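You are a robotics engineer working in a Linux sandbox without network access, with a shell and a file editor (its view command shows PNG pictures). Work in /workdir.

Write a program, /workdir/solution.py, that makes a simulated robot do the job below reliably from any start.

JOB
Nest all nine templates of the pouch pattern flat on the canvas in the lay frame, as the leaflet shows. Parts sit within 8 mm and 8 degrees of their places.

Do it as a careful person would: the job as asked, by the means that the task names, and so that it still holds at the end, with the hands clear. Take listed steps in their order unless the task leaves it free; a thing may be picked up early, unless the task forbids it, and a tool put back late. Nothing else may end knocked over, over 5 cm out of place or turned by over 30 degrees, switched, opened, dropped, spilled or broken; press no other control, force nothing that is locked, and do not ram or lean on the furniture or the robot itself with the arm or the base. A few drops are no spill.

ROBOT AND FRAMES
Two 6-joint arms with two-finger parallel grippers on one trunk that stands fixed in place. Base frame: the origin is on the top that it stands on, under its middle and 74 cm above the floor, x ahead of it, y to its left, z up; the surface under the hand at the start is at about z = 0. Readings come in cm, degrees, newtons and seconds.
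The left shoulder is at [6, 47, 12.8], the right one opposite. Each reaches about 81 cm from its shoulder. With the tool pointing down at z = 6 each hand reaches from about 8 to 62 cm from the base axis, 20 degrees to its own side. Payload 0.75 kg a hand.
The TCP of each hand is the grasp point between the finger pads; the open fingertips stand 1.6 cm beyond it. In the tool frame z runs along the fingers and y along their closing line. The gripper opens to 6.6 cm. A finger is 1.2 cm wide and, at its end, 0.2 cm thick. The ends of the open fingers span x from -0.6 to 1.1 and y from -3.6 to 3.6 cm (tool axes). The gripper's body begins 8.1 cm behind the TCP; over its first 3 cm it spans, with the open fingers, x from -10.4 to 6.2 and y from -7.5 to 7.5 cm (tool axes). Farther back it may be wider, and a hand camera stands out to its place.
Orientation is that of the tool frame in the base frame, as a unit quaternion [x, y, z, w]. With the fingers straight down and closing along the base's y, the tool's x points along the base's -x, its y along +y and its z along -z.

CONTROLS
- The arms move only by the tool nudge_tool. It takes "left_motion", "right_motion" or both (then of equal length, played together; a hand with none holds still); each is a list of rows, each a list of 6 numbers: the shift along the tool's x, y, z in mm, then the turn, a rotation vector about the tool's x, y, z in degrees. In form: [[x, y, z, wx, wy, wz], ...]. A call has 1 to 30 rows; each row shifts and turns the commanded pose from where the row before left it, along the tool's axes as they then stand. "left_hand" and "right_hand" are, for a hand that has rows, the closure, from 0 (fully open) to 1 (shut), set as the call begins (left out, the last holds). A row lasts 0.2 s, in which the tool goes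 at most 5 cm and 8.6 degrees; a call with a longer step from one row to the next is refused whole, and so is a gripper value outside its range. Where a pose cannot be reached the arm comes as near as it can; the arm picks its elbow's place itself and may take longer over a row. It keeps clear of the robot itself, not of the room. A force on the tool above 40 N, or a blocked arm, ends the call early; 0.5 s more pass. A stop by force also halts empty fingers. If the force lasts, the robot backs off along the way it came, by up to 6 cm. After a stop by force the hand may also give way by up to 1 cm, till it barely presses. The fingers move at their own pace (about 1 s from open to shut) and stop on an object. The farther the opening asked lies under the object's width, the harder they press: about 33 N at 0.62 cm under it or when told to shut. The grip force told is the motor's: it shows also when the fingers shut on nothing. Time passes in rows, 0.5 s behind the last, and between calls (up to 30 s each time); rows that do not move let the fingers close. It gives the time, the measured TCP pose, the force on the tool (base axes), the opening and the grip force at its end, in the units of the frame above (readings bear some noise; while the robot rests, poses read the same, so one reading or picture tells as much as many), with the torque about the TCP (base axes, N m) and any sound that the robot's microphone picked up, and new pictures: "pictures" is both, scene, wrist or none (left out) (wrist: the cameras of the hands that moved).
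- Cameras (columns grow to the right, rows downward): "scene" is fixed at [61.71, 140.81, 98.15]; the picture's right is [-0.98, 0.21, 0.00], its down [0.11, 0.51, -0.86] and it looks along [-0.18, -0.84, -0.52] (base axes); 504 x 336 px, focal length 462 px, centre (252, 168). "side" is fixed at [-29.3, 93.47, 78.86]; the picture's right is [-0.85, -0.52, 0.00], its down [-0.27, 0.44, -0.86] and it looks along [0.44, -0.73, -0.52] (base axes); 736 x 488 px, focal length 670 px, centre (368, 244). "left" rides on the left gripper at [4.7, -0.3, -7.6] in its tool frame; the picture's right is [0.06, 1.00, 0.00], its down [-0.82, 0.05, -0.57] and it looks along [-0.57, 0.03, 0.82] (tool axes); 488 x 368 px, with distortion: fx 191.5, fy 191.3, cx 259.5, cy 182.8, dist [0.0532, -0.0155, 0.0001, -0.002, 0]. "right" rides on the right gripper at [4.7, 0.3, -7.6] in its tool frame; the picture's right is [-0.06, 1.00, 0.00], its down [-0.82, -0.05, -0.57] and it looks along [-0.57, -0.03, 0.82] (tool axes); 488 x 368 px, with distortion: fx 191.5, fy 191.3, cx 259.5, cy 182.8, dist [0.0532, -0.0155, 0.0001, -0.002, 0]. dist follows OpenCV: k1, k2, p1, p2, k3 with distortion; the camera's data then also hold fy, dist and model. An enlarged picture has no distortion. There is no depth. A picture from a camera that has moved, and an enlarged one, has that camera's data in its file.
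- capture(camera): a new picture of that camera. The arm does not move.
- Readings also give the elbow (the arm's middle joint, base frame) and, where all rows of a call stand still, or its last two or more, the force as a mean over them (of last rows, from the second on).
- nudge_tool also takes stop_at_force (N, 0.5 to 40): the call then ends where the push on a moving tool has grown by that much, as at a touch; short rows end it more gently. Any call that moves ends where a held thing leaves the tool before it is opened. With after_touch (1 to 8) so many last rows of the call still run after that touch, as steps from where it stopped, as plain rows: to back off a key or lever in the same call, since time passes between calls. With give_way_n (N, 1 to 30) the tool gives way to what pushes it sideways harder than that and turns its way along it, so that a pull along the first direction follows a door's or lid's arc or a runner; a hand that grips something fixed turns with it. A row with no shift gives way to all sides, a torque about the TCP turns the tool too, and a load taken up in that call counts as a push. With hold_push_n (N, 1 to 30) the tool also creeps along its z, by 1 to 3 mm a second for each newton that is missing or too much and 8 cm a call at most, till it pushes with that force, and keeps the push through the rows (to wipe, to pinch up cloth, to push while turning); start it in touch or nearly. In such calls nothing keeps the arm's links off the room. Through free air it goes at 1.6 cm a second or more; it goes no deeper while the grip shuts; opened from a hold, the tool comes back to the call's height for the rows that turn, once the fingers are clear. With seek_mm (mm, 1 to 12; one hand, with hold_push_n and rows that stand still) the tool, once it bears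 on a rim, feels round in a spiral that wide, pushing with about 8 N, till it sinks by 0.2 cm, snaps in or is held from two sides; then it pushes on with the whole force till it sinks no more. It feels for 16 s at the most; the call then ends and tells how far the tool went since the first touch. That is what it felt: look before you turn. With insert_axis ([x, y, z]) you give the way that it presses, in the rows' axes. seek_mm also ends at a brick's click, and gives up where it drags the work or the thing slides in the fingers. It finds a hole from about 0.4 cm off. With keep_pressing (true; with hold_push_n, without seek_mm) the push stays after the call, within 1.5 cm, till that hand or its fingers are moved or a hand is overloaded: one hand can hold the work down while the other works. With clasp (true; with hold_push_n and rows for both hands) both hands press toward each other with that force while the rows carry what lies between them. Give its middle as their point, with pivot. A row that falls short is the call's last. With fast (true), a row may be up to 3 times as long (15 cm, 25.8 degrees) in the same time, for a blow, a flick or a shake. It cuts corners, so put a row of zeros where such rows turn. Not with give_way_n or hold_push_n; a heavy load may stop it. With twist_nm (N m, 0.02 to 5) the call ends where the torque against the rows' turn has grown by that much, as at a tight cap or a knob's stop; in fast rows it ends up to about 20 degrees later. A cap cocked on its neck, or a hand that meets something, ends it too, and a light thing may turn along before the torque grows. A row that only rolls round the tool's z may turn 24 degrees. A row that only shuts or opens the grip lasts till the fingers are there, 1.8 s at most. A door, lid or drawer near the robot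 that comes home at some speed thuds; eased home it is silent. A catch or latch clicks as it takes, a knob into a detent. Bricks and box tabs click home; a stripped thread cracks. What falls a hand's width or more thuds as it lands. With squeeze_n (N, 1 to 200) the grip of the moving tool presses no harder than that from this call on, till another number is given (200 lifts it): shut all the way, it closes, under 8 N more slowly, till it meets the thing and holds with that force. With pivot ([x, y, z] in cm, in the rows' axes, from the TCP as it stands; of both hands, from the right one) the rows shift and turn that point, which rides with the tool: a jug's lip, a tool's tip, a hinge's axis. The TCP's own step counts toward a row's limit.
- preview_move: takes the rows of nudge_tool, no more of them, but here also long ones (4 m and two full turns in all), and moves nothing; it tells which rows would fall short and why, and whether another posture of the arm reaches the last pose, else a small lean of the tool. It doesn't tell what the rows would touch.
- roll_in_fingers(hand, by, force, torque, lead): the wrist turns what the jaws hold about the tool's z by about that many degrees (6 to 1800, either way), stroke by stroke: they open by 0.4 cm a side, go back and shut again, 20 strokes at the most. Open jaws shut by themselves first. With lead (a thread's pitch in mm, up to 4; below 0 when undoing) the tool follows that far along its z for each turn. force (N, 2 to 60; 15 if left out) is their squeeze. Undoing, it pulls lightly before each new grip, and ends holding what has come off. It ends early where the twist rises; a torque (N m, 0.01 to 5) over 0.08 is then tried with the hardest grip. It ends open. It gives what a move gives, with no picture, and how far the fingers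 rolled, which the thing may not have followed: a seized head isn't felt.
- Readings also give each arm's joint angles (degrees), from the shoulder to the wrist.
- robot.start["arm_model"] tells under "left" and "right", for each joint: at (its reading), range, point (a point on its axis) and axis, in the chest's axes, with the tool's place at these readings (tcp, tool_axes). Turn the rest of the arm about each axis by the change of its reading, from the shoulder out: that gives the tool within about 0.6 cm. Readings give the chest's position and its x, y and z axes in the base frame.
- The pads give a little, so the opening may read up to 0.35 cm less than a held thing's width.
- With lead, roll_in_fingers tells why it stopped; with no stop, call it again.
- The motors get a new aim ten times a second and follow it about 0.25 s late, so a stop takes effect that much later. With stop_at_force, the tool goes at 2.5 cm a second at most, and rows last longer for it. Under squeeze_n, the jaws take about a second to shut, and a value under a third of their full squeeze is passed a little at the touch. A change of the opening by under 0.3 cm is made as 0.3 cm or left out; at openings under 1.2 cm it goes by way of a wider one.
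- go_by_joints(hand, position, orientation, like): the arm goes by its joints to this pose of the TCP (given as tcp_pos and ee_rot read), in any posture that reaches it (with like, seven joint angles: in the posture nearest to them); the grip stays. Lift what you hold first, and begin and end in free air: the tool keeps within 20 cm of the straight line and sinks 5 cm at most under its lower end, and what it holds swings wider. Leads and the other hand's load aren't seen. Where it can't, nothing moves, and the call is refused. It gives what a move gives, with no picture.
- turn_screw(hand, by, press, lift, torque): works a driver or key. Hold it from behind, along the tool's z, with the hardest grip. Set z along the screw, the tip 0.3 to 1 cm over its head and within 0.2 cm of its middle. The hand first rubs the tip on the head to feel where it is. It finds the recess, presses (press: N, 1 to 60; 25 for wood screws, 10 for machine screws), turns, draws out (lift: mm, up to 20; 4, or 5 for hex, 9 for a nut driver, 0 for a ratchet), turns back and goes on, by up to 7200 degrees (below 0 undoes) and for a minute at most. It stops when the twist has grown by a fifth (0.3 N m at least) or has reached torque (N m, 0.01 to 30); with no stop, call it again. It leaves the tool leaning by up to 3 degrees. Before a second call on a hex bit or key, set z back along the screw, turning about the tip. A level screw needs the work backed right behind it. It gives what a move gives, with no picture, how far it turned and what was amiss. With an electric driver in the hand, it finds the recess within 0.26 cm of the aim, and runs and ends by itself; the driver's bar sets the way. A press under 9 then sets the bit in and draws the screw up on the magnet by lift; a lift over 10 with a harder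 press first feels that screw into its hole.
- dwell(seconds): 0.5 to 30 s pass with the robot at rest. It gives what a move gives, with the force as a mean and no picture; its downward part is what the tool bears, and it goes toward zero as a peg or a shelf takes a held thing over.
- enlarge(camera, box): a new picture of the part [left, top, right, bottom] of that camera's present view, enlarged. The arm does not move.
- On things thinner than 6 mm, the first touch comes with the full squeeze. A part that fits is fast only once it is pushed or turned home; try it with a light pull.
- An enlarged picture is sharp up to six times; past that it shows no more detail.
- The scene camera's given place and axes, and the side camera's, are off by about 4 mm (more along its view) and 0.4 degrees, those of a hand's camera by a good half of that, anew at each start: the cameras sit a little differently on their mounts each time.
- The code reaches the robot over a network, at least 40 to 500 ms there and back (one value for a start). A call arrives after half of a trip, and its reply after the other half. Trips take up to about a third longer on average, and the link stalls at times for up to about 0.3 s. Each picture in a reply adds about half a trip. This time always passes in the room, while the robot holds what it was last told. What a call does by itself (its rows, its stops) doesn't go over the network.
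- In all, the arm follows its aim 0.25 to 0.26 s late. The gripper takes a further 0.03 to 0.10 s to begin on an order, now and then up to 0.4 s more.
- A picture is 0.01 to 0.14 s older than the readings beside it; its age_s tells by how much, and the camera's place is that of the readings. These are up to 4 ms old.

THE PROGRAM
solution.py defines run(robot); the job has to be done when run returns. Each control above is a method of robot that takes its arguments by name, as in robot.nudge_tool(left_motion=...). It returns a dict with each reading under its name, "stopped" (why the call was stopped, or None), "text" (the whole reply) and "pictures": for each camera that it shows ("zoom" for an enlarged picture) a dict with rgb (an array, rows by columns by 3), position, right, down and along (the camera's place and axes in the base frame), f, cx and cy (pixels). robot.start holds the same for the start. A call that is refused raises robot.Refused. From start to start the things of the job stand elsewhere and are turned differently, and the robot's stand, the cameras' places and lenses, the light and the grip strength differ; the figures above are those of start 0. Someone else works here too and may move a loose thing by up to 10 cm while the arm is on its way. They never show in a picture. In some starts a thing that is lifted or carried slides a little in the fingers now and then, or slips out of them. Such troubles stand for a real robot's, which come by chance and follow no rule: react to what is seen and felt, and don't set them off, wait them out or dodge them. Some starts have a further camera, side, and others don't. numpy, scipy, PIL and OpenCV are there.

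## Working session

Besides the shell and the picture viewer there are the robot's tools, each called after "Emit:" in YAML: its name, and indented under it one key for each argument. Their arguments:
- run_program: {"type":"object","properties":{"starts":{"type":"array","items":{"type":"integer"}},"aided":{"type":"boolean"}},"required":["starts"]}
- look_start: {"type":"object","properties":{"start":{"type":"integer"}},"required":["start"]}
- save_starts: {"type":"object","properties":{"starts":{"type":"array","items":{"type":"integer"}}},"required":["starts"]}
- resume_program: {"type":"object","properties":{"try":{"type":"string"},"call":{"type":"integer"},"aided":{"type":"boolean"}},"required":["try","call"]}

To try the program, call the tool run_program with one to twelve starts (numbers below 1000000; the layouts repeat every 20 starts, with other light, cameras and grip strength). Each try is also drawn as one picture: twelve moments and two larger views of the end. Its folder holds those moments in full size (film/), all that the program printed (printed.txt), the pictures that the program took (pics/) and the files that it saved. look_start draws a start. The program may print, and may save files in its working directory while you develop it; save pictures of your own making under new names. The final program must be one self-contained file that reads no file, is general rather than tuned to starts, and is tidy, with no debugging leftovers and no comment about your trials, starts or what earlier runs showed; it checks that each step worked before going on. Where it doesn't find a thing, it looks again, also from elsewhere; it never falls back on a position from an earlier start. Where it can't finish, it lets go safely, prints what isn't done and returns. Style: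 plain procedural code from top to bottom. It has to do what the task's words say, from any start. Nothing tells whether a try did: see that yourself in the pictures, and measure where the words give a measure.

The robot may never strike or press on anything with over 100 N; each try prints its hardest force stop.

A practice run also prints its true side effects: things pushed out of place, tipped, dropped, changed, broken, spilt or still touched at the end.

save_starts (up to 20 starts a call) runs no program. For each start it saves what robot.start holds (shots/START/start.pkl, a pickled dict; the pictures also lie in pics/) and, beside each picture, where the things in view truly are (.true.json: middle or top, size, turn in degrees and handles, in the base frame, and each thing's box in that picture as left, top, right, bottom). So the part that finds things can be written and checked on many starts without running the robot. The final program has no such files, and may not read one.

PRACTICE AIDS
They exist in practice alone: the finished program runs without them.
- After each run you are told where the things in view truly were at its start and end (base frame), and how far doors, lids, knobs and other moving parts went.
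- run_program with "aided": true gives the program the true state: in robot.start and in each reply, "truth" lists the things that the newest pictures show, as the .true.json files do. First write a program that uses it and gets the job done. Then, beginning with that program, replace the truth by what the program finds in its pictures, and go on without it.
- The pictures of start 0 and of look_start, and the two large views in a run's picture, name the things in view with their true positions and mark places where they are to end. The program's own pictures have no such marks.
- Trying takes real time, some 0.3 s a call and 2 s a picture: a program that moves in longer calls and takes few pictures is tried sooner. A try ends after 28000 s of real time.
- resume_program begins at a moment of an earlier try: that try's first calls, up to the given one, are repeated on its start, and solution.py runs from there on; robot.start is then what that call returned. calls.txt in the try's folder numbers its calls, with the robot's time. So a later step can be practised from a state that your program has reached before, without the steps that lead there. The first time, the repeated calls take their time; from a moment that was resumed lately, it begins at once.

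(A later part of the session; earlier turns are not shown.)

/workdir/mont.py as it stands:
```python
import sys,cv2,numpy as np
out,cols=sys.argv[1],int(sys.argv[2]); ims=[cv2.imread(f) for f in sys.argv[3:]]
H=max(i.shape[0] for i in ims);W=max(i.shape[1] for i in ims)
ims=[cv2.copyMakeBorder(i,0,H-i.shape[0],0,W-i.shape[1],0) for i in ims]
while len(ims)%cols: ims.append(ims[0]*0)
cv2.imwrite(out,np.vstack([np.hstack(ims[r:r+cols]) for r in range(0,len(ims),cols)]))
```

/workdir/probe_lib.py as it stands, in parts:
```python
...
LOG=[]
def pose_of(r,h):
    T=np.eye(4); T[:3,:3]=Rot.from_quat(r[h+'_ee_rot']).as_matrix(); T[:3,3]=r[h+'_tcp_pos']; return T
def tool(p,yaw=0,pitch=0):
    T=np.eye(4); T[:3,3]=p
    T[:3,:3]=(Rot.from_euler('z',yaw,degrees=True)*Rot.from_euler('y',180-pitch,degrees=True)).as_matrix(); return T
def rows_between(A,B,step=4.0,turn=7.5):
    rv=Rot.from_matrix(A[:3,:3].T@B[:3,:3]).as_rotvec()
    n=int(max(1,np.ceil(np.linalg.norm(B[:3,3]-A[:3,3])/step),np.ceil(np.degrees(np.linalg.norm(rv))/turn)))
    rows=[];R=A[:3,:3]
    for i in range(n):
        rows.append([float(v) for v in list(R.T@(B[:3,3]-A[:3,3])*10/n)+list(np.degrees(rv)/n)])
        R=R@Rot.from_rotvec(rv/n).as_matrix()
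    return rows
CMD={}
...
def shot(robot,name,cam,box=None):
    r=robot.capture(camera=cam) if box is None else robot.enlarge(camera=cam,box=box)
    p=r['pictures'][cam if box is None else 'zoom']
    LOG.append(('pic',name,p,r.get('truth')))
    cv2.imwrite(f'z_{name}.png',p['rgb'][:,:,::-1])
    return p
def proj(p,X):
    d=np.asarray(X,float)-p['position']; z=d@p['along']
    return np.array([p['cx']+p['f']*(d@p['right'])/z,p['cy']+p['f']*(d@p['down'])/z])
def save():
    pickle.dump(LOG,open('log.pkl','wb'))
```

View /workdir/tmp/m.png

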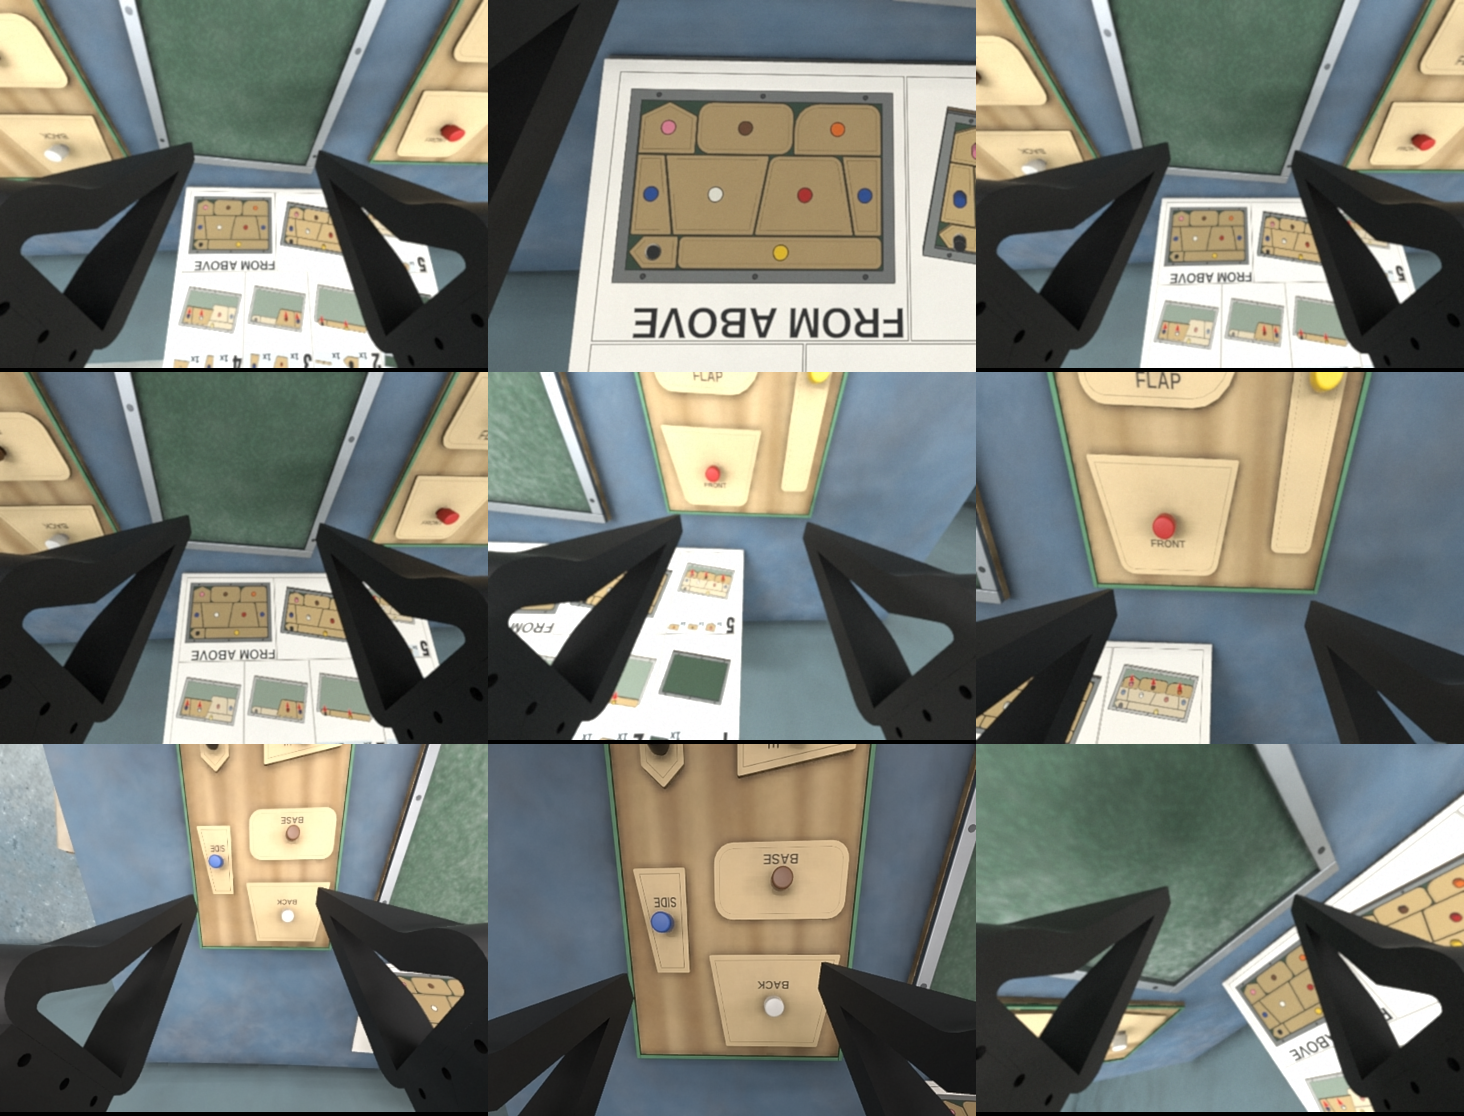

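```bash
cd /workdir; cat >> probe_lib.py <<'E'
L1=np.hypot(30,6); A1=np.degrees(np.arctan2(6,30)); L2=30.0; L3=20.0
SH={'left':np.array([6,47,12.8]),'right':np.array([6,-47,12.8])}
SG={'left':np.array([-1,1,1,-1,1,-1.]),'right':np.ones(6)}
def fk(h,q):
    q=np.asarray(q,float)*SG[h]
    Rz=Rot.from_euler('z',q[0],degrees=True)
    p=SH[h]+(Rz*Rot.from_euler('y',q[1]+A1,degrees=True)).apply([0,0,L1])
    R=Rz*Rot.from_euler('y',q[1]+q[2],degrees=True)
    p=p+R.apply([0,0,L2])
    R=R*Rot.from_euler('ZYZ',q[3:],degrees=True)
    T=np.eye(4);T[:3,:3]=R.as_matrix();T[:3,3]=p+R.apply([0,0,L3]);return T
def ik(h,T):
    w=T[:3,3]-L3*T[:3,2]-SH[h]; d=np.linalg.norm(w)
    c=(d*d-L1*L1-L2*L2)/(2*L1*L2)
    if abs(c)>1: return None
    e=np.arccos(c); a=np.arctan2(np.hypot(w[0],w[1]),w[2])-np.arctan2(L2*np.sin(e),L1+L2*np.cos(e))
    q=[np.degrees(np.arctan2(w[1],w[0])),np.degrees(a)-A1,np.degrees(e)+A1]
    R=Rot.from_euler('ZY',[q[0],q[1]+q[2]],degrees=True).inv()*Rot.from_matrix(T[:3,:3])
    return np.array(q+list(R.as_euler('ZYZ',degrees=True)))*SG[h]
def joints(r,h): return np.delete(np.array(r[h+'_joint angles']),2)
E
python3 - <<'E'
from probe_lib import *
for i in (0,3,8,10):
    s=pickle.load(open(f'shots/{i}/start.pkl','rb'))
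    for h in SH:
        q=np.delete(s['arm_model'][h]['at'],2)
        print(np.round(fk(h,q)[:3,3]-s[h+'_tcp_pos'],3), np.round(ik(h,pose_of(s,h))-q,2))
        p=s['pictures'][h]; T=pose_of(s,h)
        print('   cam',np.round(T[:3,:3].T@(p['position']-T[:3,3]),2),np.round(T[:3,:3].T@p['along'],3),np.round(T[:3,:3].T@p['right'],3),p['f'],p['cx'],p['cy'],p['dist'])
for i in range(20):
    s=pickle.load(open(f'shots/{i}/start.pkl','rb'))
    o=[]
    for h in SH:
        p=s['pictures'][h]; T=pose_of(s,h)
        o+=[np.round(T[:3,:3].T@(p['position']-T[:3,3]),2),np.round(T[:3,:3].T@p['along'],2)]
    print(i,*o, np.round(np.array(s['arm_model']['left']['point'][1]),1), s['pictures']['scene']['f'], s['pictures']['scene']['rgb'].shape)
E
```

```text
[ 0.008 -0.036 -0.071] [ 0.01 -0.24  0.28 -0.04 -0.17  0.12]
   cam [ 4.7  -0.27 -7.6 ] [-0.572  0.035  0.819] [ 0.06   0.998 -0.001] 191.5 259.5 182.8 [ 0.0532 -0.0155  0.0001 -0.002   0.    ]
[ 0.03   0.015 -0.032] [-0.01 -0.09  0.06  0.03  0.    0.06]
   cam [ 4.67  0.24 -7.53] [-0.574 -0.034  0.818] [-0.058  0.998  0.001] 191.5 259.5 182.8 [ 0.0532 -0.0155  0.0001 -0.002   0.    ]
[ 0.03  -0.043 -0.043] [ 0.03 -0.15  0.14 -0.08 -0.03  0.12]
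   cam [ 4.68 -0.26 -7.61] [-0.573  0.033  0.819] [ 0.058  0.998 -0.   ] 191.5 259.5 182.8 [ 0.0532 -0.0155  0.0001 -0.002   0.    ]
[ 0.013  0.003 -0.036] [ 0.05 -0.07  0.02 -0.07 -0.03  0.08]
   cam [ 4.71  0.22 -7.53] [-0.572 -0.035  0.819] [-0.06   0.998  0.   ] 191.5 259.5 182.8 [ 0.0532 -0.0155  0.0001 -0.002   0.    ]
[ 0.066 -0.014 -0.015] [-0.05 -0.21  0.21  0.04 -0.13  0.08]
   cam [ 4.66 -0.3  -7.64] [-0.572  0.035  0.819] [ 0.059  0.998 -0.001] 191.5 259.5 182.8 [ 0.0532 -0.0155  0.0001 -0.002   0.    ]
[ 0.021  0.01  -0.029] [-0.02 -0.07  0.02  0.03 -0.   -0.03]
   cam [ 4.74  0.31 -7.53] [-0.573 -0.035  0.819] [-0.06   0.998  0.001] 191.5 259.5 182.8 [ 0.0532 -0.0155  0.0001 -0.002   0.    ]
[ 0.066  0.016 -0.039] [-0.01 -0.18  0.14 -0.04 -0.04  0.13]
   cam [ 4.68 -0.27 -7.58] [-0.573  0.032  0.819] [0.058 0.998 0.001] 191.5 259.5 182.8 [ 0.0532 -0.0155  0.0001 -0.002   0.    ]
[ 0.014  0.02  -0.029] [ 0.   -0.07  0.02 -0.03  0.01 -0.01]
   cam [ 4.73  0.32 -7.54] [-0.572 -0.036  0.819] [-0.061  0.998  0.001] 191.5 259.5 182.8 [ 0.0532 -0.0155  0.0001 -0.002   0.    ]
0 [ 4.7  -0.27 -7.6 ] [-0.57  0.04  0.82] [ 4.67  0.24 -7.53] [-0.57 -0.03  0.82] [ 6. 47.  0.] 461.6 (336, 504, 3)
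1 [ 4.73 -0.32 -7.58] [-0.57  0.04  0.82] [ 4.65  0.29 -7.56] [-0.57 -0.03  0.82] [ 6. 47.  0.] 319.4 (336, 504, 3)
2 [ 4.71 -0.3  -7.6 ] [-0.57  0.03  0.82] [ 4.64  0.32 -7.54] [-0.57 -0.04  0.82] [ 6. 47.  0.] 358.2 (336, 504, 3)
3 [ 4.68 -0.26 -7.61] [-0.57  0.03  0.82] [ 4.71  0.22 -7.53] [-0.57 -0.03  0.82] [ 6. 47.  0.] 461.6 (336, 504, 3)
4 [ 4.72 -0.23 -7.59] [-0.57  0.04  0.82] [ 4.7   0.24 -7.53] [-0.58 -0.03  0.82] [ 6. 47.  0.] 461.6 (336, 504, 3)
5 [ 4.79 -0.29 -7.57] [-0.57  0.03  0.82] [ 4.67  0.31 -7.56] [-0.57 -0.03  0.82] [ 6. 47.  0.] 461.6 (336, 504, 3)
6 [ 4.73 -0.28 -7.63] [-0.57  0.04  0.82] [ 4.65  0.24 -7.55] [-0.57 -0.03  0.82] [ 6. 47.  0.] 295.1 (336, 504, 3)
7 [ 4.69 -0.34 -7.57] [-0.58  0.03  0.82] [ 4.74  0.3  -7.53] [-0.57 -0.04  0.82] [ 6. 47.  0.] 385.0 (336, 504, 3)
8 [ 4.66 -0.3  -7.64] [-0.57  0.03  0.82] [ 4.74  0.31 -7.53] [-0.57 -0.04  0.82] [ 6. 47.  0.] 363.4 (336, 504, 3)
9 [ 4.7  -0.22 -7.62] [-0.57  0.03  0.82] [ 4.7   0.24 -7.53] [-0.57 -0.03  0.82] [ 6. 47.  0.] 426.6 (336, 504, 3)
10 [ 4.68 -0.27 -7.58] [-0.57  0.03  0.82] [ 4.73  0.32 -7.54] [-0.57 -0.04  0.82] [ 6. 47.  0.] 411.1 (336, 504, 3)
11 [ 4.67 -0.24 -7.61] [-0.57  0.03  0.82] [ 4.76  0.19 -7.53] [-0.57 -0.03  0.82] [ 6. 47.  0.] 461.6 (336, 504, 3)
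12 [ 4.75 -0.28 -7.59] [-0.57  0.03  0.82] [ 4.68  0.29 -7.53] [-0.57 -0.03  0.82] [ 6. 47.  0.] 461.6 (336, 504, 3)
13 [ 4.71 -0.28 -7.59] [-0.57  0.04  0.82] [ 4.68  0.3  -7.53] [-0.57 -0.03  0.82] [ 6. 47.  0.] 313.9 (336, 504, 3)
14 [ 4.71 -0.25 -7.59] [-0.57  0.04  0.82] [ 4.69  0.26 -7.55] [-0.57 -0.04  0.82] [ 6. 47.  0.] 461.6 (336, 504, 3)
15 [ 4.7  -0.31 -7.59] [-0.57  0.03  0.82] [ 4.74  0.33 -7.54] [-0.57 -0.03  0.82] [ 6. 47.  0.] 461.6 (336, 504, 3)
16 [ 4.82 -0.3  -7.52] [-0.57  0.03  0.82] [ 4.65  0.34 -7.53] [-0.57 -0.04  0.82] [ 6. 47.  0.] 461.6 (336, 504, 3)
17 [ 4.72 -0.33 -7.61] [-0.57  0.03  0.82] [ 4.69  0.34 -7.54] [-0.57 -0.03  0.82] [ 6. 47.  0.] 335.4 (336, 504, 3)
18 [ 4.68 -0.28 -7.58] [-0.57  0.03  0.82] [ 4.77  0.25 -7.52] [-0.57 -0.03  0.82] [ 6. 47.  0.] 369.1 (336, 504, 3)
19 [ 4.68 -0.33 -7.62] [-0.57  0.04  0.82] [ 4.7   0.31 -7.56] [-0.57 -0.03  0.82] [ 6. 47.  0.] 461.6 (336, 504, 3)
```

```bash
cd /workdir; cat >> probe_lib.py <<'E'
def goj(robot,h,B,hand=None,still=2,**kw):
    qa,qb=ik(h,CMD[h]),ik(h,B)
    assert qb is not None,('unreachable',B)
    n=1
    while True:
        P=[CMD[h]]+[fk(h,qa+(qb-qa)*k/n) for k in range(1,n)]+[B]
        rows=[rows_between(a,b) for a,b in zip(P,P[1:])]
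        if all(len(r)==1 for r in rows): break
        n+=1
    rows=[r[0] for r in rows]+[[0]*6]*still
    for i in range(0,len(rows),30):
        a={h+'_motion':rows[i:i+30]}
        if hand is not None: a[h+'_hand']=hand
        r=robot.nudge_tool(**a,**kw)
    CMD[h]=B.copy()
    M=pose_of(r,h)
    print(h,'t',r['t'],'cmd',np.round(B[:3,3],2),'err',np.round(M[:3,3]-B[:3,3],2),'dq',np.round(joints(r,h)-qb,1),'F',r[h+'_contact_force'],'q',np.round(qb),r['stopped'],r[h+'_opening'])
    LOG.append(('go',h,B.copy(),{k:v for k,v in r.items() if k!='pictures'}))
    return r
def zoom_at(robot,name,cam,p,X,half):
    c=proj(p,X); d=(np.asarray(X)-p['position'])@p['along']; w=max(41,half*p['f']/d)
    return shot(robot,name,cam,[float(max(0,c[0]-w)),float(max(0,c[1]-w*.76)),float(min(488,c[0]+w)),float(min(368,c[1]+w*.76))])
E
cat probe_lib.py > solution.py; cat >> solution.py <<'E'
def run(robot):
    s=robot.start
    for h in ('left','right'): CMD[h]=pose_of(s,h)
    goj(robot,'left',tool([36,30,22],0,0))
    r=goj(robot,'right',tool([48,-6,13],0,20))
    p=shot(robot,'leaf0','right')
    zoom_at(robot,'leaf1','right',p,[59.5,-5,6.5],8)
    for i,(dy,dz) in enumerate([(-3,-2),(3,-2),(-3,2),(3,2)]):
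        zoom_at(robot,f'leaf2{i}','right',p,[59.5+dz*.6,-5+dy,6.5+dz],4.3)
    goj(robot,'right',tool([40,-20,20],0,0))
    T={'body':(46.3,-26.7,8),'sole':(35.2,-26.1,8),'side1':(38.4,-37.1,7),'side2':(24.8,-25,6),'tab':(24.8,-35.9,4.5)}
    for n,(x,y,half) in T.items():
        goj(robot,'right',tool([x+3,y,14],0,-10))
        p=shot(robot,n+'_f','right')
        zoom_at(robot,n,'right',p,[x,y,1.2],half+1)
    goj(robot,'right',tool([36,-35,22],0,0))
    T={'face':(44.3,25.8,8),'flap':(33.4,26.4,8),'pocket':(22.5,30.1,6),'gus1':(29,37.5,9),'gus2':(41,37,9)}
    for n,(x,y,half) in T.items():
        goj(robot,'left',tool([x+3,y,14],0,-10))
        p=shot(robot,n+'_f','left')
        zoom_at(robot,n,'left',p,[x,y,1.2],half+1)
    for i,(x,y,z,yaw,pit) in enumerate([(27,4,22,-8,-10),(25,8,10,-40,0),(24,6,8,-90,10),(30,4,8,-10,20)]):
        goj(robot,'left',tool([x,y,z],yaw,pit))
        p=shot(robot,f'fr{i}_f','left')
        shot(robot,f'fr{i}','left',[140,0,380,180])
        shot(robot,f'fr{i}_s','scene',[200,150,310,225])
    shot(robot,'side_c','side',[240,270,350,350])
    # friction: joint by joint
    r=goj(robot,'left',tool([33,3,8],-55,10))
    q=ik('left',CMD['left'])
    for j in range(6):
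        for d in [.4,.4,.4,.4,-.4,-.4,-.4,-.4,-.4,-.4,-.4,-.4,.4,.4,.4,.4]:
            q[j]+=d; goj(robot,'left',fk('left',q),still=1)
    save()
E
```

```text
(no output)
```

Emit:
run_program:
  starts: [0]
  aided: true

```text
start 0: the program ran to its end; ended at 134 s after 154 calls; force stops 0; side effects: none; picture: runs/005_start0/film.png
truly, at the start (base frame, cm): lay frame middle [33.5, -0.1, 1.0], turned -8.0 degrees; gusset template middle [35.1, 37.3, 2.1], turned -3.0 degrees; tab template middle [24.8, -35.9, 2.1], turned -1.0 degrees; side template middle [38.4, -37.1, 2.1], turned -91.0 degrees; face panel template middle [44.3, 25.8, 2.1], turned 87.0 degrees; body panel template middle [46.3, -26.7, 2.1], turned -91.0 degrees; side template middle [24.8, -25.0, 2.1], turned -1.0 degrees; flap template middle [33.4, 26.4, 2.1], turned 87.0 degrees; sole panel template middle [35.2, -26.1, 2.1], turned -91.0 degrees; pocket template middle [22.5, 30.1, 2.1], turned -60.0 degrees; pouch fittings board middle [36.5, -30.0, 0.6], turned -91.0 degrees; pouch parts board middle [34.8, 29.8, 0.6], turned -93.0 degrees; pouch leaflet middle [66.0, 7.8, 13.3], turned -93.0 degrees
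truly, at the end (base frame, cm): lay frame middle [33.5, -0.1, 1.0], turned -8.0 degrees; gusset template middle [35.1, 37.3, 2.1], turned -3.0 degrees; tab template middle [24.8, -35.9, 2.1], turned -1.0 degrees; side template middle [38.4, -37.1, 2.1], turned -91.0 degrees; face panel template middle [44.3, 25.8, 2.1], turned 87.0 degrees; body panel template middle [46.3, -26.7, 2.1], turned -91.0 degrees; side template middle [24.8, -25.0, 2.1], turned -1.0 degrees; flap template middle [33.4, 26.4, 2.1], turned 87.0 degrees; sole panel template middle [35.2, -26.1, 2.1], turned -91.0 degrees; pocket template middle [22.5, 30.1, 2.1], turned -60.0 degrees; pouch fittings board middle [36.5, -30.0, 0.6], turned -91.0 degrees; pouch parts board middle [34.8, 29.8, 0.6], turned -93.0 degrees; pouch leaflet middle [66.0, 7.8, 13.3], turned -93.0 degrees
eft t 118.4 cmd [33.  3.  8.] err [-0.04  0.04  0.05] dq [-0.  -0.1  0.1  0.2 -0.  -0.2] F [-2.2, 1.7, -0.6] q [59. 28. 79. -1. 63.  4.] None 6.59
left t 119.4 cmd [33.  3.  8.] err [-0.04  0.04  0.04] dq [-0.  -0.1  0.1  0.1 -0.  -0.4] F [1.3, 0.1, 1.5] q [59. 28. 79. -1. 63.  4.] None 6.59
left t 120.3 cmd [33.  3.  8.] err [-0.04  0.05  0.04] dq [-0.  -0.1  0.1  0.1 -0.  -0.8] F [0.5, -0.4, 0.3] q [59. 28. 79. -1. 63.  5.] None 6.59
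left t 121.3 cmd [33.  3.  8.] err [-0.    0.07  0.03] dq [-0.  -0.1  0.2  0.  -0.  -0.4] F [0.0, -0.7, 0.4] q [59. 28. 79. -1. 63.  5.] None 6.59
left t 122.3 cmd [33.  3.  8.] err [0.01 0.08 0.04] dq [-0.  -0.1  0.2 -0.1 -0.  -0.4] F [0.2, 0.4, 0.7] q [59. 28. 79. -1. 63.  6.] None 6.59
left t 123.2 cmd [33.  3.  8.] err [-0.    0.08  0.04] dq [-0.  -0.1  0.2 -0.1 -0.1  0. ] F [0.4, 0.4, 0.4] q [59. 28. 79. -1. 63.  5.] None 6.59
left t 124.2 cmd [33.  3.  8.] err [-0.    0.08  0.03] dq [-0.  -0.1  0.2 -0.1 -0.1  0.3] F [-1.0, 0.2, 0.6] q [59. 28. 79. -1. 63.  5.] None 6.59
left t 125.1 cmd [33.  3.  8.] err [-0.02  0.07  0.03] dq [-0.  -0.1  0.2  0.  -0.1 -0.1] F [-0.4, 0.1, 0.3] q [59. 28. 79. -1. 63.  4.] None 6.59
left t 126.1 cmd [33.  3.  8.] err [-0.02  0.07  0.03] dq [-0.  -0.1  0.2  0.  -0.   0.3] F [-0.1, -0.1, -0.5] q [59. 28. 79. -1. 63.  4.] None 6.59
left t 127.0 cmd [33.  3.  8.] err [-0.04  0.06  0.02] dq [-0.  -0.1  0.2  0.1 -0.   0. ] F [-0.5, 0.3, -0.3] q [59. 28. 79. -1. 63.  4.] None 6.59
left t 128.0 cmd [33.  3.  8.] err [-0.04  0.06  0.02] dq [-0.  -0.1  0.2  0.1 -0.   0.2] F [-0.6, -0.7, 0.3] q [59. 28. 79. -1. 63.  3.] None 6.59
left t 129.0 cmd [33.  3.  8.] err [-0.04  0.06  0.02] dq [-0.  -0.1  0.2  0.1 -0.   0.5] F [-1.1, 0.3, 0.7] q [59. 28. 79. -1. 63.  3.] None 6.59
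left t 129.9 cmd [33.  3.  8.] err [-0.09  0.06  0.02] dq [-0.  -0.1  0.2  0.2 -0.   0.1] F [-1.4, 1.9, 0.3] q [59. 28. 79. -1. 63.  2.] None 6.59
left t 130.9 cmd [33.  3.  8.] err [-0.1   0.07  0.02] dq [-0.  -0.1  0.2  0.2  0.1 -0.3] F [-1.1, 2.6, -0.8] q [59. 28. 79. -1. 63.  3.] None 6.59
left t 131.8 cmd [33.  3.  8.] err [-0.09  0.09  0.01] dq [-0.   0.   0.1  0.1  0.1 -0.4] F [-1.1, 2.6, -0.2] q [59. 28. 79. -1. 63.  3.] None 6.59
left t 132.8 cmd [33.  3.  8.] err [-0.09  0.1   0.01] dq [-0.   0.   0.1  0.1  0.2 -0.5] F [-1.3, 2.8, -0.2] q [59. 28. 79. -1. 63.  4.] None 6.59
left t 133.9 cmd [33.  3.  8.] err [-0.04 -0.02  0.  ] dq [-0.   0.   0.1  0.2 -0.2 -0.8] F [2.5, -3.1, 1.5] q [59. 28. 79. -1. 63.  4.] None 6.59
```

```bash
cd /workdir; cat runs/005_start0/printed.txt | cut -c1-170 | head -100; cd runs/005_start0; python3 ../../mont.py ../../tmp/m.png 3 z_leaf*.png;  python3 ../../mont.py ../../tmp/m2.png 4 z_body.png z_sole.png z_side1.png z_side2.png z_tab.png z_face.png z_flap.png z_pocket.png z_gus1.png z_gus2.png z_side_c.png
```

```text
left t 2.8 cmd [36. 30. 22.] err [ 0.19 -0.13 -0.2 ] dq [-0.4  0.7 -0.4  0.8 -0.1 -0.4] F [4.9, -4.5, 1.3] q [30. -3. 95. -0. 88. 30.] None 6.59
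right t 5.2 cmd [48. -6. 13.] err [-0.34 -0.18 -0.12] dq [ 0.3 -0.3  0.8 -0.4  0.3  0.1] F [-6.8, -7.1, -1.8] q [ 49.  40.  50. -15.  77.  51.] None 6.59
right t 7.6 cmd [ 40. -20.  20.] err [ 0.05  0.25 -0.38] dq [ 0.4  0.8 -0.5 -0.5  0.1  0.2] F [5.3, 4.7, 1.3] q [38. 15. 76. -0. 89. 38.] None 6.59
right t 9.4 cmd [ 49.3 -26.7  14. ] err [-0.4  -0.03  0.07] dq [ 0.1 -0.8  1.2  0.  -0.4  0.4] F [-7.8, -3.2, -1.7] q [23. 32. 60.  4. 97. 24.] None 6.59
right t 11.1 cmd [ 38.2 -26.1  14. ] err [ 0.13 -0.19 -0.27] dq [-0.3  0.5 -0.1 -0.2  0.  -0. ] F [5.6, 2.4, 0.5] q [30. 12. 92.  5. 85. 30.] None 6.59
right t 12.9 cmd [ 41.4 -37.1  14. ] err [ 0.28  0.1  -0.21] dq [-0.1  0.8 -0.6  0.3  0.1  0. ] F [5.1, 2.0, -0.2] q [14. 10. 95.  2. 85. 14.] None 6.59
right t 15.0 cmd [ 27.8 -25.   14. ] err [ 0.31 -0.18 -0.12] dq [-0.2  0.4 -0.3 -0.7 -0.1 -0.4] F [4.9, 2.7, 0.8] q [ 41.  -2. 110.   7.  80.  39.] None 6.59
right t 16.7 cmd [ 27.8 -35.9  14. ] err [0.16 0.06 0.06] dq [ 0.1  0.2 -0.2 -0.1 -0.3 -0.2] F [4.3, 2.4, 0.4] q [ 24. -13. 122.   4.  80.  23.] None 6.59
right t 18.5 cmd [ 36. -35.  22.] err [-0.23 -0.08 -0.19] dq [-0.1 -0.2  0.7  0.2 -0.2 -0.1] F [-4.1, -1.2, -2.1] q [22. -7. 99.  0. 88. 22.] None 6.59
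left t 20.2 cmd [47.3 25.8 14. ] err [-0.1 -0.1 -0.1] dq [-0.1  0.3 -0.   0.7  0.1 -0.2] F [-6.5, 3.3, -1.7] q [25. 29. 66.  4. 94. 25.] None 6.59
left t 22.0 cmd [36.4 26.4 14. ] err [ 0.28  0.01 -0.52] dq [-0.5  1.1 -0.3  0.6 -0.2 -0.9] F [5.6, -2.9, 0.6] q [31.  9. 96.  5. 84. 30.] None 6.59
left t 23.7 cmd [25.5 30.1 14. ] err [ 0.22  0.07 -0.02] dq [-0.7  0.4 -0.2  0.5 -0.1 -1.1] F [3.7, -1.9, 1.1] q [ 36. -11. 120.   6.  79.  35.] None 6.59
left t 25.4 cmd [32.  37.5 14. ] err [-0.57 -0.06 -0.02] dq [-0.3 -0.7  0.9  1.   0.  -0.6] F [-3.8, 1.4, -1.4] q [ 18.  -7. 115.   3.  81.  17.] None 6.59
left t 27.4 cmd [44. 37. 14.] err [-0.38 -0.27  0.02] dq [-0.1 -0.2  0.4  1.1  0.3 -0.3] F [-6.1, 1.3, -1.5] q [14. 15. 88.  2. 87. 13.] None 6.59
left t 30.7 cmd [27.  4. 22.] err [-0.07  0.32  0.07] dq [-0.1 -0.8  1.4 -0.  -0.6 -0.3] F [-2.8, 6.3, -3.1] q [ 61.  31.  47.   8. 108.  55.] None 6.59
left t 32.9 cmd [25.  8. 10.] err [ 0.2   0.14 -0.32] dq [-0.4  0.5  0.   0.3 -0.   0.1] F [3.6, -5.7, -0.6] q [64. 18. 91. -0. 72. 24.] None 6.59
left t 35.5 cmd [24.  6.  8.] err [ 0.27  0.1  -0.38] dq [-0.2  0.7 -0.3 -0.4  0.1  0.4] F [2.1, -5.0, -1.3] q [ 64.  16.  98.   5.  57. -28.] None 6.59
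left t 39.0 cmd [30.  4.  8.] err [0.13 0.36 0.1 ] dq [-0.5 -0.5  0.7  0.4 -0.4 -0.7] F [-1.5, 5.9, -0.3] q [ 68.  23.  89. -20.  59.  67.] None 6.59
left t 41.7 cmd [33.  3.  8.] err [-0.26  0.13  0.16] dq [ 0.3 -0.3  0.3 -0.1  0.3  0.3] F [-3.2, 6.4, -0.6] q [59. 28. 79. -1. 63.  4.] None 6.59
left t 42.7 cmd [32.69  2.81  8.  ] err [0.05 0.32 0.16] dq [-0.1 -0.3  0.2 -0.1  0.3  0.3] F [-3.6, 6.0, -1.4] q [59. 28. 79. -1. 63.  4.] None 6.59
left t 43.6 cmd [32.38  2.63  8.  ] err [0.25 0.27 0.17] dq [-0.4 -0.3  0.2  0.2  0.1 -0.1] F [-1.6, 3.4, -0.1] q [60. 28. 79. -1. 63.  4.] None 6.59
left t 44.6 cmd [32.07  2.44  8.  ] err [0.17 0.24 0.19] dq [-0.4 -0.3  0.2  0.2  0.1 -0.1] F [-1.7, 5.9, -1.3] q [60. 28. 79. -1. 63.  4.] None 6.59
left t 45.5 cmd [31.76  2.26  8.  ] err [0.16 0.24 0.17] dq [-0.3 -0.3  0.2  0.2  0.1 -0.1] F [-2.5, 5.0, -0.9] q [60. 28. 79. -1. 63.  4.] None 6.59
left t 46.5 cmd [32.07  2.44  8.  ] err [-0.15  0.06  0.18] dq [ 0.1 -0.2  0.1  0.2  0.2 -0.2] F [-2.6, 3.1, 0.0] q [60. 28. 79. -1. 63.  4.] None 6.59
left t 47.5 cmd [32.38  2.63  8.  ] err [-0.3  -0.05  0.19] dq [ 0.2 -0.2  0.1  0.2  0.2 -0.2] F [-2.2, 2.6, 0.3] q [60. 28. 79. -1. 63.  4.] None 6.59
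left t 48.4 cmd [32.69  2.81  8.  ] err [-0.26 -0.02  0.2 ] dq [ 0.2 -0.2  0.1  0.2  0.2 -0.2] F [-3.0, 2.7, 0.0] q [59. 28. 79. -1. 63.  4.] None 6.59
left t 49.4 cmd [33.  3.  8.] err [-0.22 -0.02  0.19] dq [ 0.2 -0.2  0.1  0.2  0.2 -0.2] F [-3.5, 3.2, -1.3] q [59. 28. 79. -1. 63.  4.] None 6.59
left t 50.4 cmd [33.31  3.19  8.  ] err [-0.31 -0.06  0.19] dq [ 0.2 -0.2  0.1  0.2  0.2 -0.2] F [-1.6, 0.8, 0.4] q [58. 28. 79. -1. 63.  4.] None 6.59
left t 51.3 cmd [33.61  3.38  8.  ] err [-0.27 -0.05  0.19] dq [ 0.2 -0.2  0.1  0.2  0.2 -0.2] F [-2.5, 4.6, 0.2] q [58. 28. 79. -1. 63.  4.] None 6.59
left t 52.3 cmd [33.92  3.58  8.  ] err [-0.26 -0.06  0.18] dq [ 0.2 -0.2 -0.   0.2  0.2 -0.2] F [-2.6, 2.1, -0.1] q [58. 28. 79. -1. 63.  4.] None 6.59
left t 53.2 cmd [34.22  3.77  8.  ] err [-0.21 -0.06  0.19] dq [ 0.2 -0.2 -0.   0.2  0.2 -0.2] F [-3.2, 3.8, 0.0] q [57. 28. 79. -1. 63.  4.] None 6.59
left t 54.2 cmd [33.92  3.58  8.  ] err [0.09 0.13 0.19] dq [-0.2 -0.2 -0.   0.2  0.2 -0.2] F [-1.8, 1.8, -0.3] q [58. 28. 79. -1. 63.  4.] None 6.59
left t 55.1 cmd [33.61  3.38  8.  ] err [0.27 0.28 0.19] dq [-0.5 -0.2 -0.   0.2  0.2 -0.2] F [-1.0, 2.0, -0.6] q [58. 28. 79. -1. 63.  4.] None 6.59
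left t 56.1 cmd [33.31  3.19  8.  ] err [0.19 0.19 0.19] dq [-0.4 -0.2 -0.   0.2  0.2 -0.2] F [-1.3, 1.9, -0.3] q [58. 28. 79. -1. 63.  4.] None 6.59
left t 57.1 cmd [33.  3.  8.] err [0.22 0.19 0.2 ] dq [-0.4 -0.2 -0.   0.2  0.2 -0.2] F [-0.9, 2.5, -0.3] q [59. 28. 79. -1. 63.  4.] None 6.59
left t 58.0 cmd [32.98  3.03  7.64] err [0.19 0.26 0.24] dq [-0.4 -0.2 -0.   0.2  0.4 -0.2] F [-2.9, 3.9, -0.7] q [59. 29. 79. -1. 63.  4.] None 6.59
left t 59.0 cmd [32.96  3.06  7.28] err [0.21 0.17 0.39] dq [-0.4 -0.4 -0.   0.2  0.2 -0.2] F [-1.0, 3.9, 1.3] q [59. 29. 79. -1. 63.  4.] None 6.59
left t 59.9 cmd [32.94  3.1   6.92] err [0.31 0.04 0.59] dq [-0.4 -0.6 -0.   0.2 -0.1 -0.2] F [1.0, 0.1, 1.9] q [59. 29. 79. -1. 63.  4.] None 6.59
left t 60.9 cmd [32.92  3.13  6.56] err [0.26 0.01 0.59] dq [-0.2 -0.6 -0.  -0.1 -0.2 -0.2] F [-0.3, 1.3, 1.8] q [59. 30. 79. -1. 63.  4.] None 6.59
left t 61.9 cmd [32.94  3.1   6.92] err [0.11 0.15 0.14] dq [-0.2 -0.1 -0.   0.2  0.2 -0.2] F [-1.0, 2.9, -0.8] q [59. 29. 79. -1. 63.  4.] None 6.59
left t 62.8 cmd [32.96  3.06  7.28] err [ 0.07  0.21 -0.22] dq [-0.2  0.3 -0.   0.2  0.3 -0.2] F [0.3, 1.4, 0.8] q [59. 29. 79. -1. 63.  4.] None 6.59
left t 63.8 cmd [32.98  3.03  7.64] err [-0.02  0.28 -0.58] dq [-0.2  0.7 -0.1  0.1  0.6 -0.2] F [-1.3, 2.7, -1.8] q [59. 29. 79. -1. 63.  4.] None 6.59
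left t 64.7 cmd [33.  3.  8.] err [ 0.05  0.21 -0.89] dq [-0.2  1.1 -0.1  0.1  0.2 -0.2] F [2.0, -4.1, -0.1] q [59. 28. 79. -1. 63.  4.] None 6.59
left t 65.7 cmd [33.02  2.97  8.36] err [ 0.03  0.22 -0.9 ] dq [-0.2  1.1 -0.1  0.1  0.3 -0.2] F [2.4, -3.5, -2.1] q [59. 28. 79. -1. 63.  4.] None 6.59
left t 66.7 cmd [33.03  2.95  8.72] err [ 0.01  0.24 -1.07] dq [-0.2  1.3 -0.1  0.   0.4 -0.1] F [1.4, -1.4, -2.9] q [59. 27. 79. -1. 63.  4.] None 6.59
left t 67.6 cmd [33.05  2.92  9.08] err [ 0.02  0.16 -0.96] dq [-0.2  1.2 -0.1  0.2  0.2 -0.1] F [2.2, -3.2, -2.7] q [59. 27. 79. -1. 63.  4.] None 6.59
left t 68.6 cmd [33.06  2.9   9.44] err [ 0.02  0.16 -1.03] dq [-0.1  1.3 -0.1  0.1  0.2 -0.1] F [1.4, -2.5, -1.3] q [59. 27. 79. -1. 63.  4.] None 6.59
left t 69.5 cmd [33.05  2.92  9.08] err [ 0.07  0.07 -0.67] dq [-0.1  0.8  0.1  0.1 -0.2 -0.1] F [4.9, -6.8, 0.1] q [59. 27. 79. -1. 63.  4.] None 6.59
left t 70.5 cmd [33.03  2.95  8.72] err [-0.04  0.23 -0.4 ] dq [-0.1  0.3  0.2  0.1  0.2 -0.1] F [0.1, -0.7, -1.0] q [59. 27. 79. -1. 63.  4.] None 6.59
left t 71.5 cmd [33.02  2.97  8.36] err [ 0.03  0.1  -0.01] dq [-0.1 -0.1  0.2  0.1 -0.2 -0.1] F [2.8, -2.0, 0.9] q [59. 28. 79. -1. 63.  4.] None 6.59
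left t 72.4 cmd [33.  3.  8.] err [-0.06  0.23  0.26] dq [-0.1 -0.4  0.2  0.1  0.3 -0.1] F [-2.7, 5.0, -0.2] q [59. 28. 79. -1. 63.  4.] None 6.59
left t 73.4 cmd [32.9   3.17  7.78] err [0.04 0.01 0.3 ] dq [-0.1 -0.4  0.2  0.1 -0.2 -0.1] F [1.7, -1.9, 2.4] q [59. 28. 79. -1. 63.  4.] None 6.59
left t 74.3 cmd [32.79  3.34  7.55] err [ 0.11 -0.06  0.46] dq [-0.1 -0.4 -0.1  0.1 -0.2 -0.1] F [1.8, -1.1, 2.0] q [59. 28. 80. -1. 63.  4.] None 6.59
left t 75.3 cmd [32.69  3.51  7.33] err [0.07 0.01 0.55] dq [-0.1 -0.4 -0.3  0.1  0.4 -0.1] F [-1.2, 1.3, -0.1] q [59. 28. 80. -1. 63.  4.] None 6.59
left t 76.2 cmd [32.58  3.69  7.11] err [ 0.09 -0.09  0.52] dq [-0.1 -0.4 -0.3  0.1  0.1 -0.1] F [1.6, -1.4, 1.3] q [59. 28. 80. -1. 63.  4.] None 6.59
left t 77.2 cmd [32.69  3.51  7.33] err [-0.02  0.09  0.28] dq [-0.1 -0.3  0.1  0.1  0.1 -0.1] F [0.4, 1.3, 1.4] q [59. 28. 80. -1. 63.  4.] None 6.59
left t 78.2 cmd [32.79  3.34  7.55] err [-0.13  0.27  0.07] dq [-0.1 -0.3  0.5  0.1  0.1 -0.1] F [-3.2, 5.7, -1.0] q [59. 28. 80. -1. 63.  4.] None 6.59
left t 79.1 cmd [32.9   3.17  7.78] err [-0.13  0.3  -0.1 ] dq [-0.1 -0.3  0.8  0.1 -0.1 -0.1] F [-2.0, 2.5, -0.3] q [59. 28. 79. -1. 63.  4.] None 6.59
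left t 80.1 cmd [33.  3.  8.] err [-0.15  0.34 -0.12] dq [-0.1 -0.3  0.8  0.1 -0.  -0.1] F [-3.1, 4.4, -2.1] q [59. 28. 79. -1. 63.  4.] None 6.59
left t 81.0 cmd [33.1   2.83  8.23] err [-0.13  0.31 -0.03] dq [-0.1 -0.3  0.6  0.1  0.2 -0.1] F [-2.7, 4.9, -0.5] q [59. 28. 78. -1. 63.  4.] None 6.59
left t 82.0 cmd [33.2   2.66  8.45] err [-0.19  0.36 -0.07] dq [-0.1 -0.3  0.7  0.1  0.2 -0.1] F [-2.6, 5.6, -1.2] q [59. 28. 78. -1. 63.  4.] None 6.59
left t 83.0 cmd [33.31  2.5   8.68] err [-0.17  0.34 -0.01] dq [-0.1 -0.3  0.6  0.1  0.3 -0.1] F [-3.0, 5.3, -1.1] q [59. 28. 78. -1. 63.  4.] None 6.59
left t 83.9 cmd [33.41  2.33  8.91] err [-0.18  0.33  0.  ] dq [-0.1 -0.3  0.5  0.1  0.4 -0.1] F [-3.8, 4.7, -0.5] q [59. 28. 77. -1. 63.  4.] None 6.59
left t 84.9 cmd [33.31  2.5   8.68] err [0.02 0.04 0.28] dq [-0.  -0.3  0.1  0.1 -0.  -0.1] F [2.1, -3.6, 0.9] q [59. 28. 78. -1. 63.  4.] None 6.59
left t 85.8 cmd [33.2   2.66  8.45] err [ 0.08 -0.04  0.45] dq [-0.  -0.3 -0.3  0.1  0.2 -0.1] F [-0.4, 0.7, 1.0] q [59. 28. 78. -1. 63.  4.] None 6.59
left t 86.8 cmd [33.1   2.83  8.23] err [0.04 0.01 0.28] dq [-0.  -0.3 -0.   0.1 -0.  -0.1] F [1.3, -1.9, 0.9] q [59. 28. 78. -1. 63.  4.] None 6.59
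left t 87.7 cmd [33.  3.  8.] err [ 0.11 -0.11  0.46] dq [-0.  -0.3 -0.3  0.1 -0.  -0.1] F [0.9, -1.1, 1.1] q [59. 28. 79. -1. 63.  4.] None 6.59
left t 88.7 cmd [32.89  2.94  8.  ] err [0.09 0.   0.34] dq [-0.  -0.3 -0.1 -0.1 -0.  -0.1] F [1.0, -3.1, 1.1] q [59. 28. 79. -0. 63.  4.] None 6.59
left t 89.7 cmd [32.79  2.87  8.  ] err [ 0.08 -0.    0.32] dq [-0.  -0.3 -0.1 -0.1 -0.  -0.1] F [1.4, -1.3, 1.7] q [59. 28. 79.  0. 63.  4.] None 6.59
left t 90.6 cmd [32.68  2.81  8.  ] err [0.11 0.03 0.29] dq [-0.  -0.3 -0.1 -0.2 -0.  -0.1] F [0.8, -0.6, 1.7] q [59. 28. 79.  0. 63.  4.] None 6.59
left t 91.6 cmd [32.57  2.74  8.  ] err [0.12 0.06 0.29] dq [-0.  -0.2 -0.  -0.3 -0.  -0.1] F [0.9, -1.7, 0.9] q [59. 28. 79.  1. 63.  4.] None 6.59
left t 92.5 cmd [32.68  2.81  8.  ] err [-0.05 -0.07  0.27] dq [-0.  -0.2 -0.   0.4 -0.  -0.1] F [-0.2, 0.1, 1.3] q [59. 28. 79.  0. 63.  4.] None 6.59
left t 93.5 cmd [32.79  2.87  8.  ] err [-0.06  0.01  0.26] dq [-0.  -0.2 -0.   0.3  0.1 -0.3] F [-1.5, 0.3, 0.1] q [59. 28. 79.  0. 63.  4.] None 6.59
left t 94.5 cmd [32.89  2.94  8.  ] err [-0.03 -0.03  0.23] dq [-0.  -0.2 -0.   0.3  0.1 -0.3] F [-0.8, 0.2, 0.5] q [59. 28. 79. -0. 63.  4.] None 6.59
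left t 95.4 cmd [33.  3.  8.] err [-0.11  0.02  0.24] dq [-0.  -0.2 -0.   0.4  0.3 -0.3] F [-3.4, 2.0, -0.2] q [59. 28. 79. -1. 63.  4.] None 6.59
left t 96.4 cmd [33.11  3.06  8.  ] err [0.01 0.08 0.24] dq [-0.  -0.2 -0.   0.   0.2 -0.3] F [-0.2, 1.5, 0.7] q [59. 28. 79. -1. 63.  4.] None 6.59
left t 97.3 cmd [33.21  3.13  8.  ] err [-0.08 -0.01  0.23] dq [-0.  -0.2 -0.   0.4  0.2 -0.3] F [0.1, -0.4, -0.4] q [59. 28. 79. -2. 63.  4.] None 6.59
left t 98.3 cmd [33.32  3.19  8.01] err [ 0.03 -0.    0.22] dq [-0.  -0.2 -0.   0.   0.1 -0.2] F [0.8, -1.4, 1.5] q [59. 28. 79. -2. 63.  4.] None 6.59
left t 99.2 cmd [33.43  3.26  8.01] err [-0.03  0.04  0.2 ] dq [-0.  -0.2 -0.   0.1  0.2 -0.2] F [-0.8, 2.3, 1.1] q [59. 28. 79. -2. 63.  4.] None 6.59
left t 100.2 cmd [33.32  3.19  8.01] err [-0.02  0.14  0.19] dq [-0.  -0.2 -0.  -0.1  0.4 -0.2] F [-2.9, 3.2, -0.5] q [59. 28. 79. -2. 63.  4.] None 6.59
left t 101.2 cmd [33.21  3.13  8.  ] err [-0.06  0.08  0.18] dq [-0.  -0.2 -0.   0.1  0.3 -0.2] F [-0.1, -1.5, 1.3] q [59. 28. 79. -2. 63.  4.] None 6.59
left t 102.1 cmd [33.11  3.06  8.  ] err [0.04 0.14 0.17] dq [-0.  -0.2 -0.  -0.3  0.2 -0.2] F [-0.4, 0.3, -0.2] q [59. 28. 79. -1. 63.  4.] None 6.59
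left t 103.1 cmd [33.  3.  8.] err [0.01 0.06 0.18] dq [-0.  -0.2 -0.  -0.1  0.1 -0.2] F [-0.1, -0.5, 0.7] q [59. 28. 79. -1. 63.  4.] None 6.59
left t 104.0 cmd [32.93  3.12  7.98] err [ 0.01 -0.09  0.17] dq [-0.  -0.2 -0.   0.2 -0.3 -0.2] F [1.9, -3.0, 2.0] q [59. 28. 79. -1. 64.  4.] None 6.59
left t 105.0 cmd [32.86  3.24  7.95] err [ 0.   -0.09  0.15] dq [-0.  -0.2  0.1  0.2 -0.4 -0.2] F [0.8, -3.1, 1.2] q [59. 28. 79. -1. 64.  4.] None 6.59
left t 106.0 cmd [32.79  3.35  7.93] err [ 0.02 -0.08  0.16] dq [-0.  -0.1  0.1  0.2 -0.4 -0.2] F [0.5, 0.2, -0.5] q [59. 28. 79. -1. 64.  4.] None 6.59
left t 106.9 cmd [32.72  3.47  7.91] err [-0.01 -0.04  0.14] dq [-0.  -0.1  0.1  0.2 -0.3 -0.2] F [0.7, -0.2, 1.0] q [59. 28. 79. -1. 65.  4.] None 6.59
left t 107.9 cmd [32.79  3.35  7.93] err [-0.09  0.09  0.11] dq [-0.  -0.1  0.1  0.2  0.2 -0.2] F [-0.9, 1.6, 0.7] q [59. 28. 79. -1. 64.  4.] None 6.59
left t 108.8 cmd [32.86  3.24  7.95] err [-0.03 -0.03  0.14] dq [-0.  -0.1  0.1  0.2 -0.2 -0.2] F [1.8, -2.1, 0.2] q [59. 28. 79. -1. 64.  4.] None 6.59
left t 109.8 cmd [32.93  3.12  7.98] err [-0.11  0.1   0.1 ] dq [-0.  -0.1  0.1  0.2  0.2 -0.2] F [-1.4, 3.4, -0.4] q [59. 28. 79. -1. 64.  4.] None 6.59
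left t 110.8 cmd [33.  3.  8.] err [-0.03 -0.04  0.1 ] dq [-0.  -0.1  0.1  0.2 -0.2 -0.2] F [0.6, -0.2, 0.3] q [59. 28. 79. -1. 63.  4.] None 6.59
left t 111.7 cmd [33.07  2.88  8.02] err [-0.1   0.09  0.08] dq [-0.  -0.1  0.1  0.2  0.2 -0.2] F [-1.1, 2.8, 0.3] q [59. 28. 79. -1. 63.  4.] None 6.59
left t 112.7 cmd [33.14  2.76  8.05] err [-0.04 -0.    0.1 ] dq [-0.  -0.1  0.1  0.2 -0.1 -0.2] F [1.3, -1.3, 0.8] q [59. 28. 79. -1. 62.  4.] None 6.59
left t 113.6 cmd [33.21  2.65  8.08] err [-0.11  0.11  0.06] dq [-0.  -0.1  0.1  0.2  0.3 -0.2] F [-1.3, 1.8, -0.5] q [59. 28. 79. -1. 62.  4.] None 6.59
left t 114.6 cmd [33.28  2.53  8.1 ] err [-0.08  0.06  0.07] dq [-0.  -0.1  0.1  0.2  0.1 -0.2] F [-0.6, 0.7, 1.0] q [59. 28. 79. -1. 62.  4.] None 6.59
left t 115.5 cmd [33.21  2.65  8.08] err [-0.11  0.17  0.06] dq [-0.  -0.1  0.1  0.2  0.4 -0.2] F [-2.0, 3.0, -0.5] q [59. 28. 79. -1. 62.  4.] None 6.59
left t 116.5 cmd [33.14  2.76  8.05] err [-0.   -0.07  0.1 ] dq [-0.  -0.1  0.1  0.2 -0.4 -0.2] F [2.3, -3.2, 0.9] q [59. 28. 79. -1. 62.  4.] None 6.59
left t 117.5 cmd [33.07  2.88  8.02] err [-0.02 -0.01  0.07] dq [-0.  -0.1  0.1  0.2 -0.3 -0.2] F [0.4, -0.2, -0.2] q [59. 28. 79. -1. 63.  4.] None 6.59
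left t 118.4 cmd [33.  3.  8.] err [-0.04  0.04  0.05] dq [-0.  -0.1  0.1  0.2 -0.  -0.2] F [-2.2, 1.7, -0.6] q [59. 28. 79. -1. 63.  4.] None 6.59
left t 119.4 cmd [33.  3.  8.] err [-0.04  0.04  0.04] dq [-0.  -0.1  0.1  0.1 -0.  -0.4] F [1.3, 0.1, 1.5] q [59. 28. 79. -1. 63.  4.] None 6.59
```

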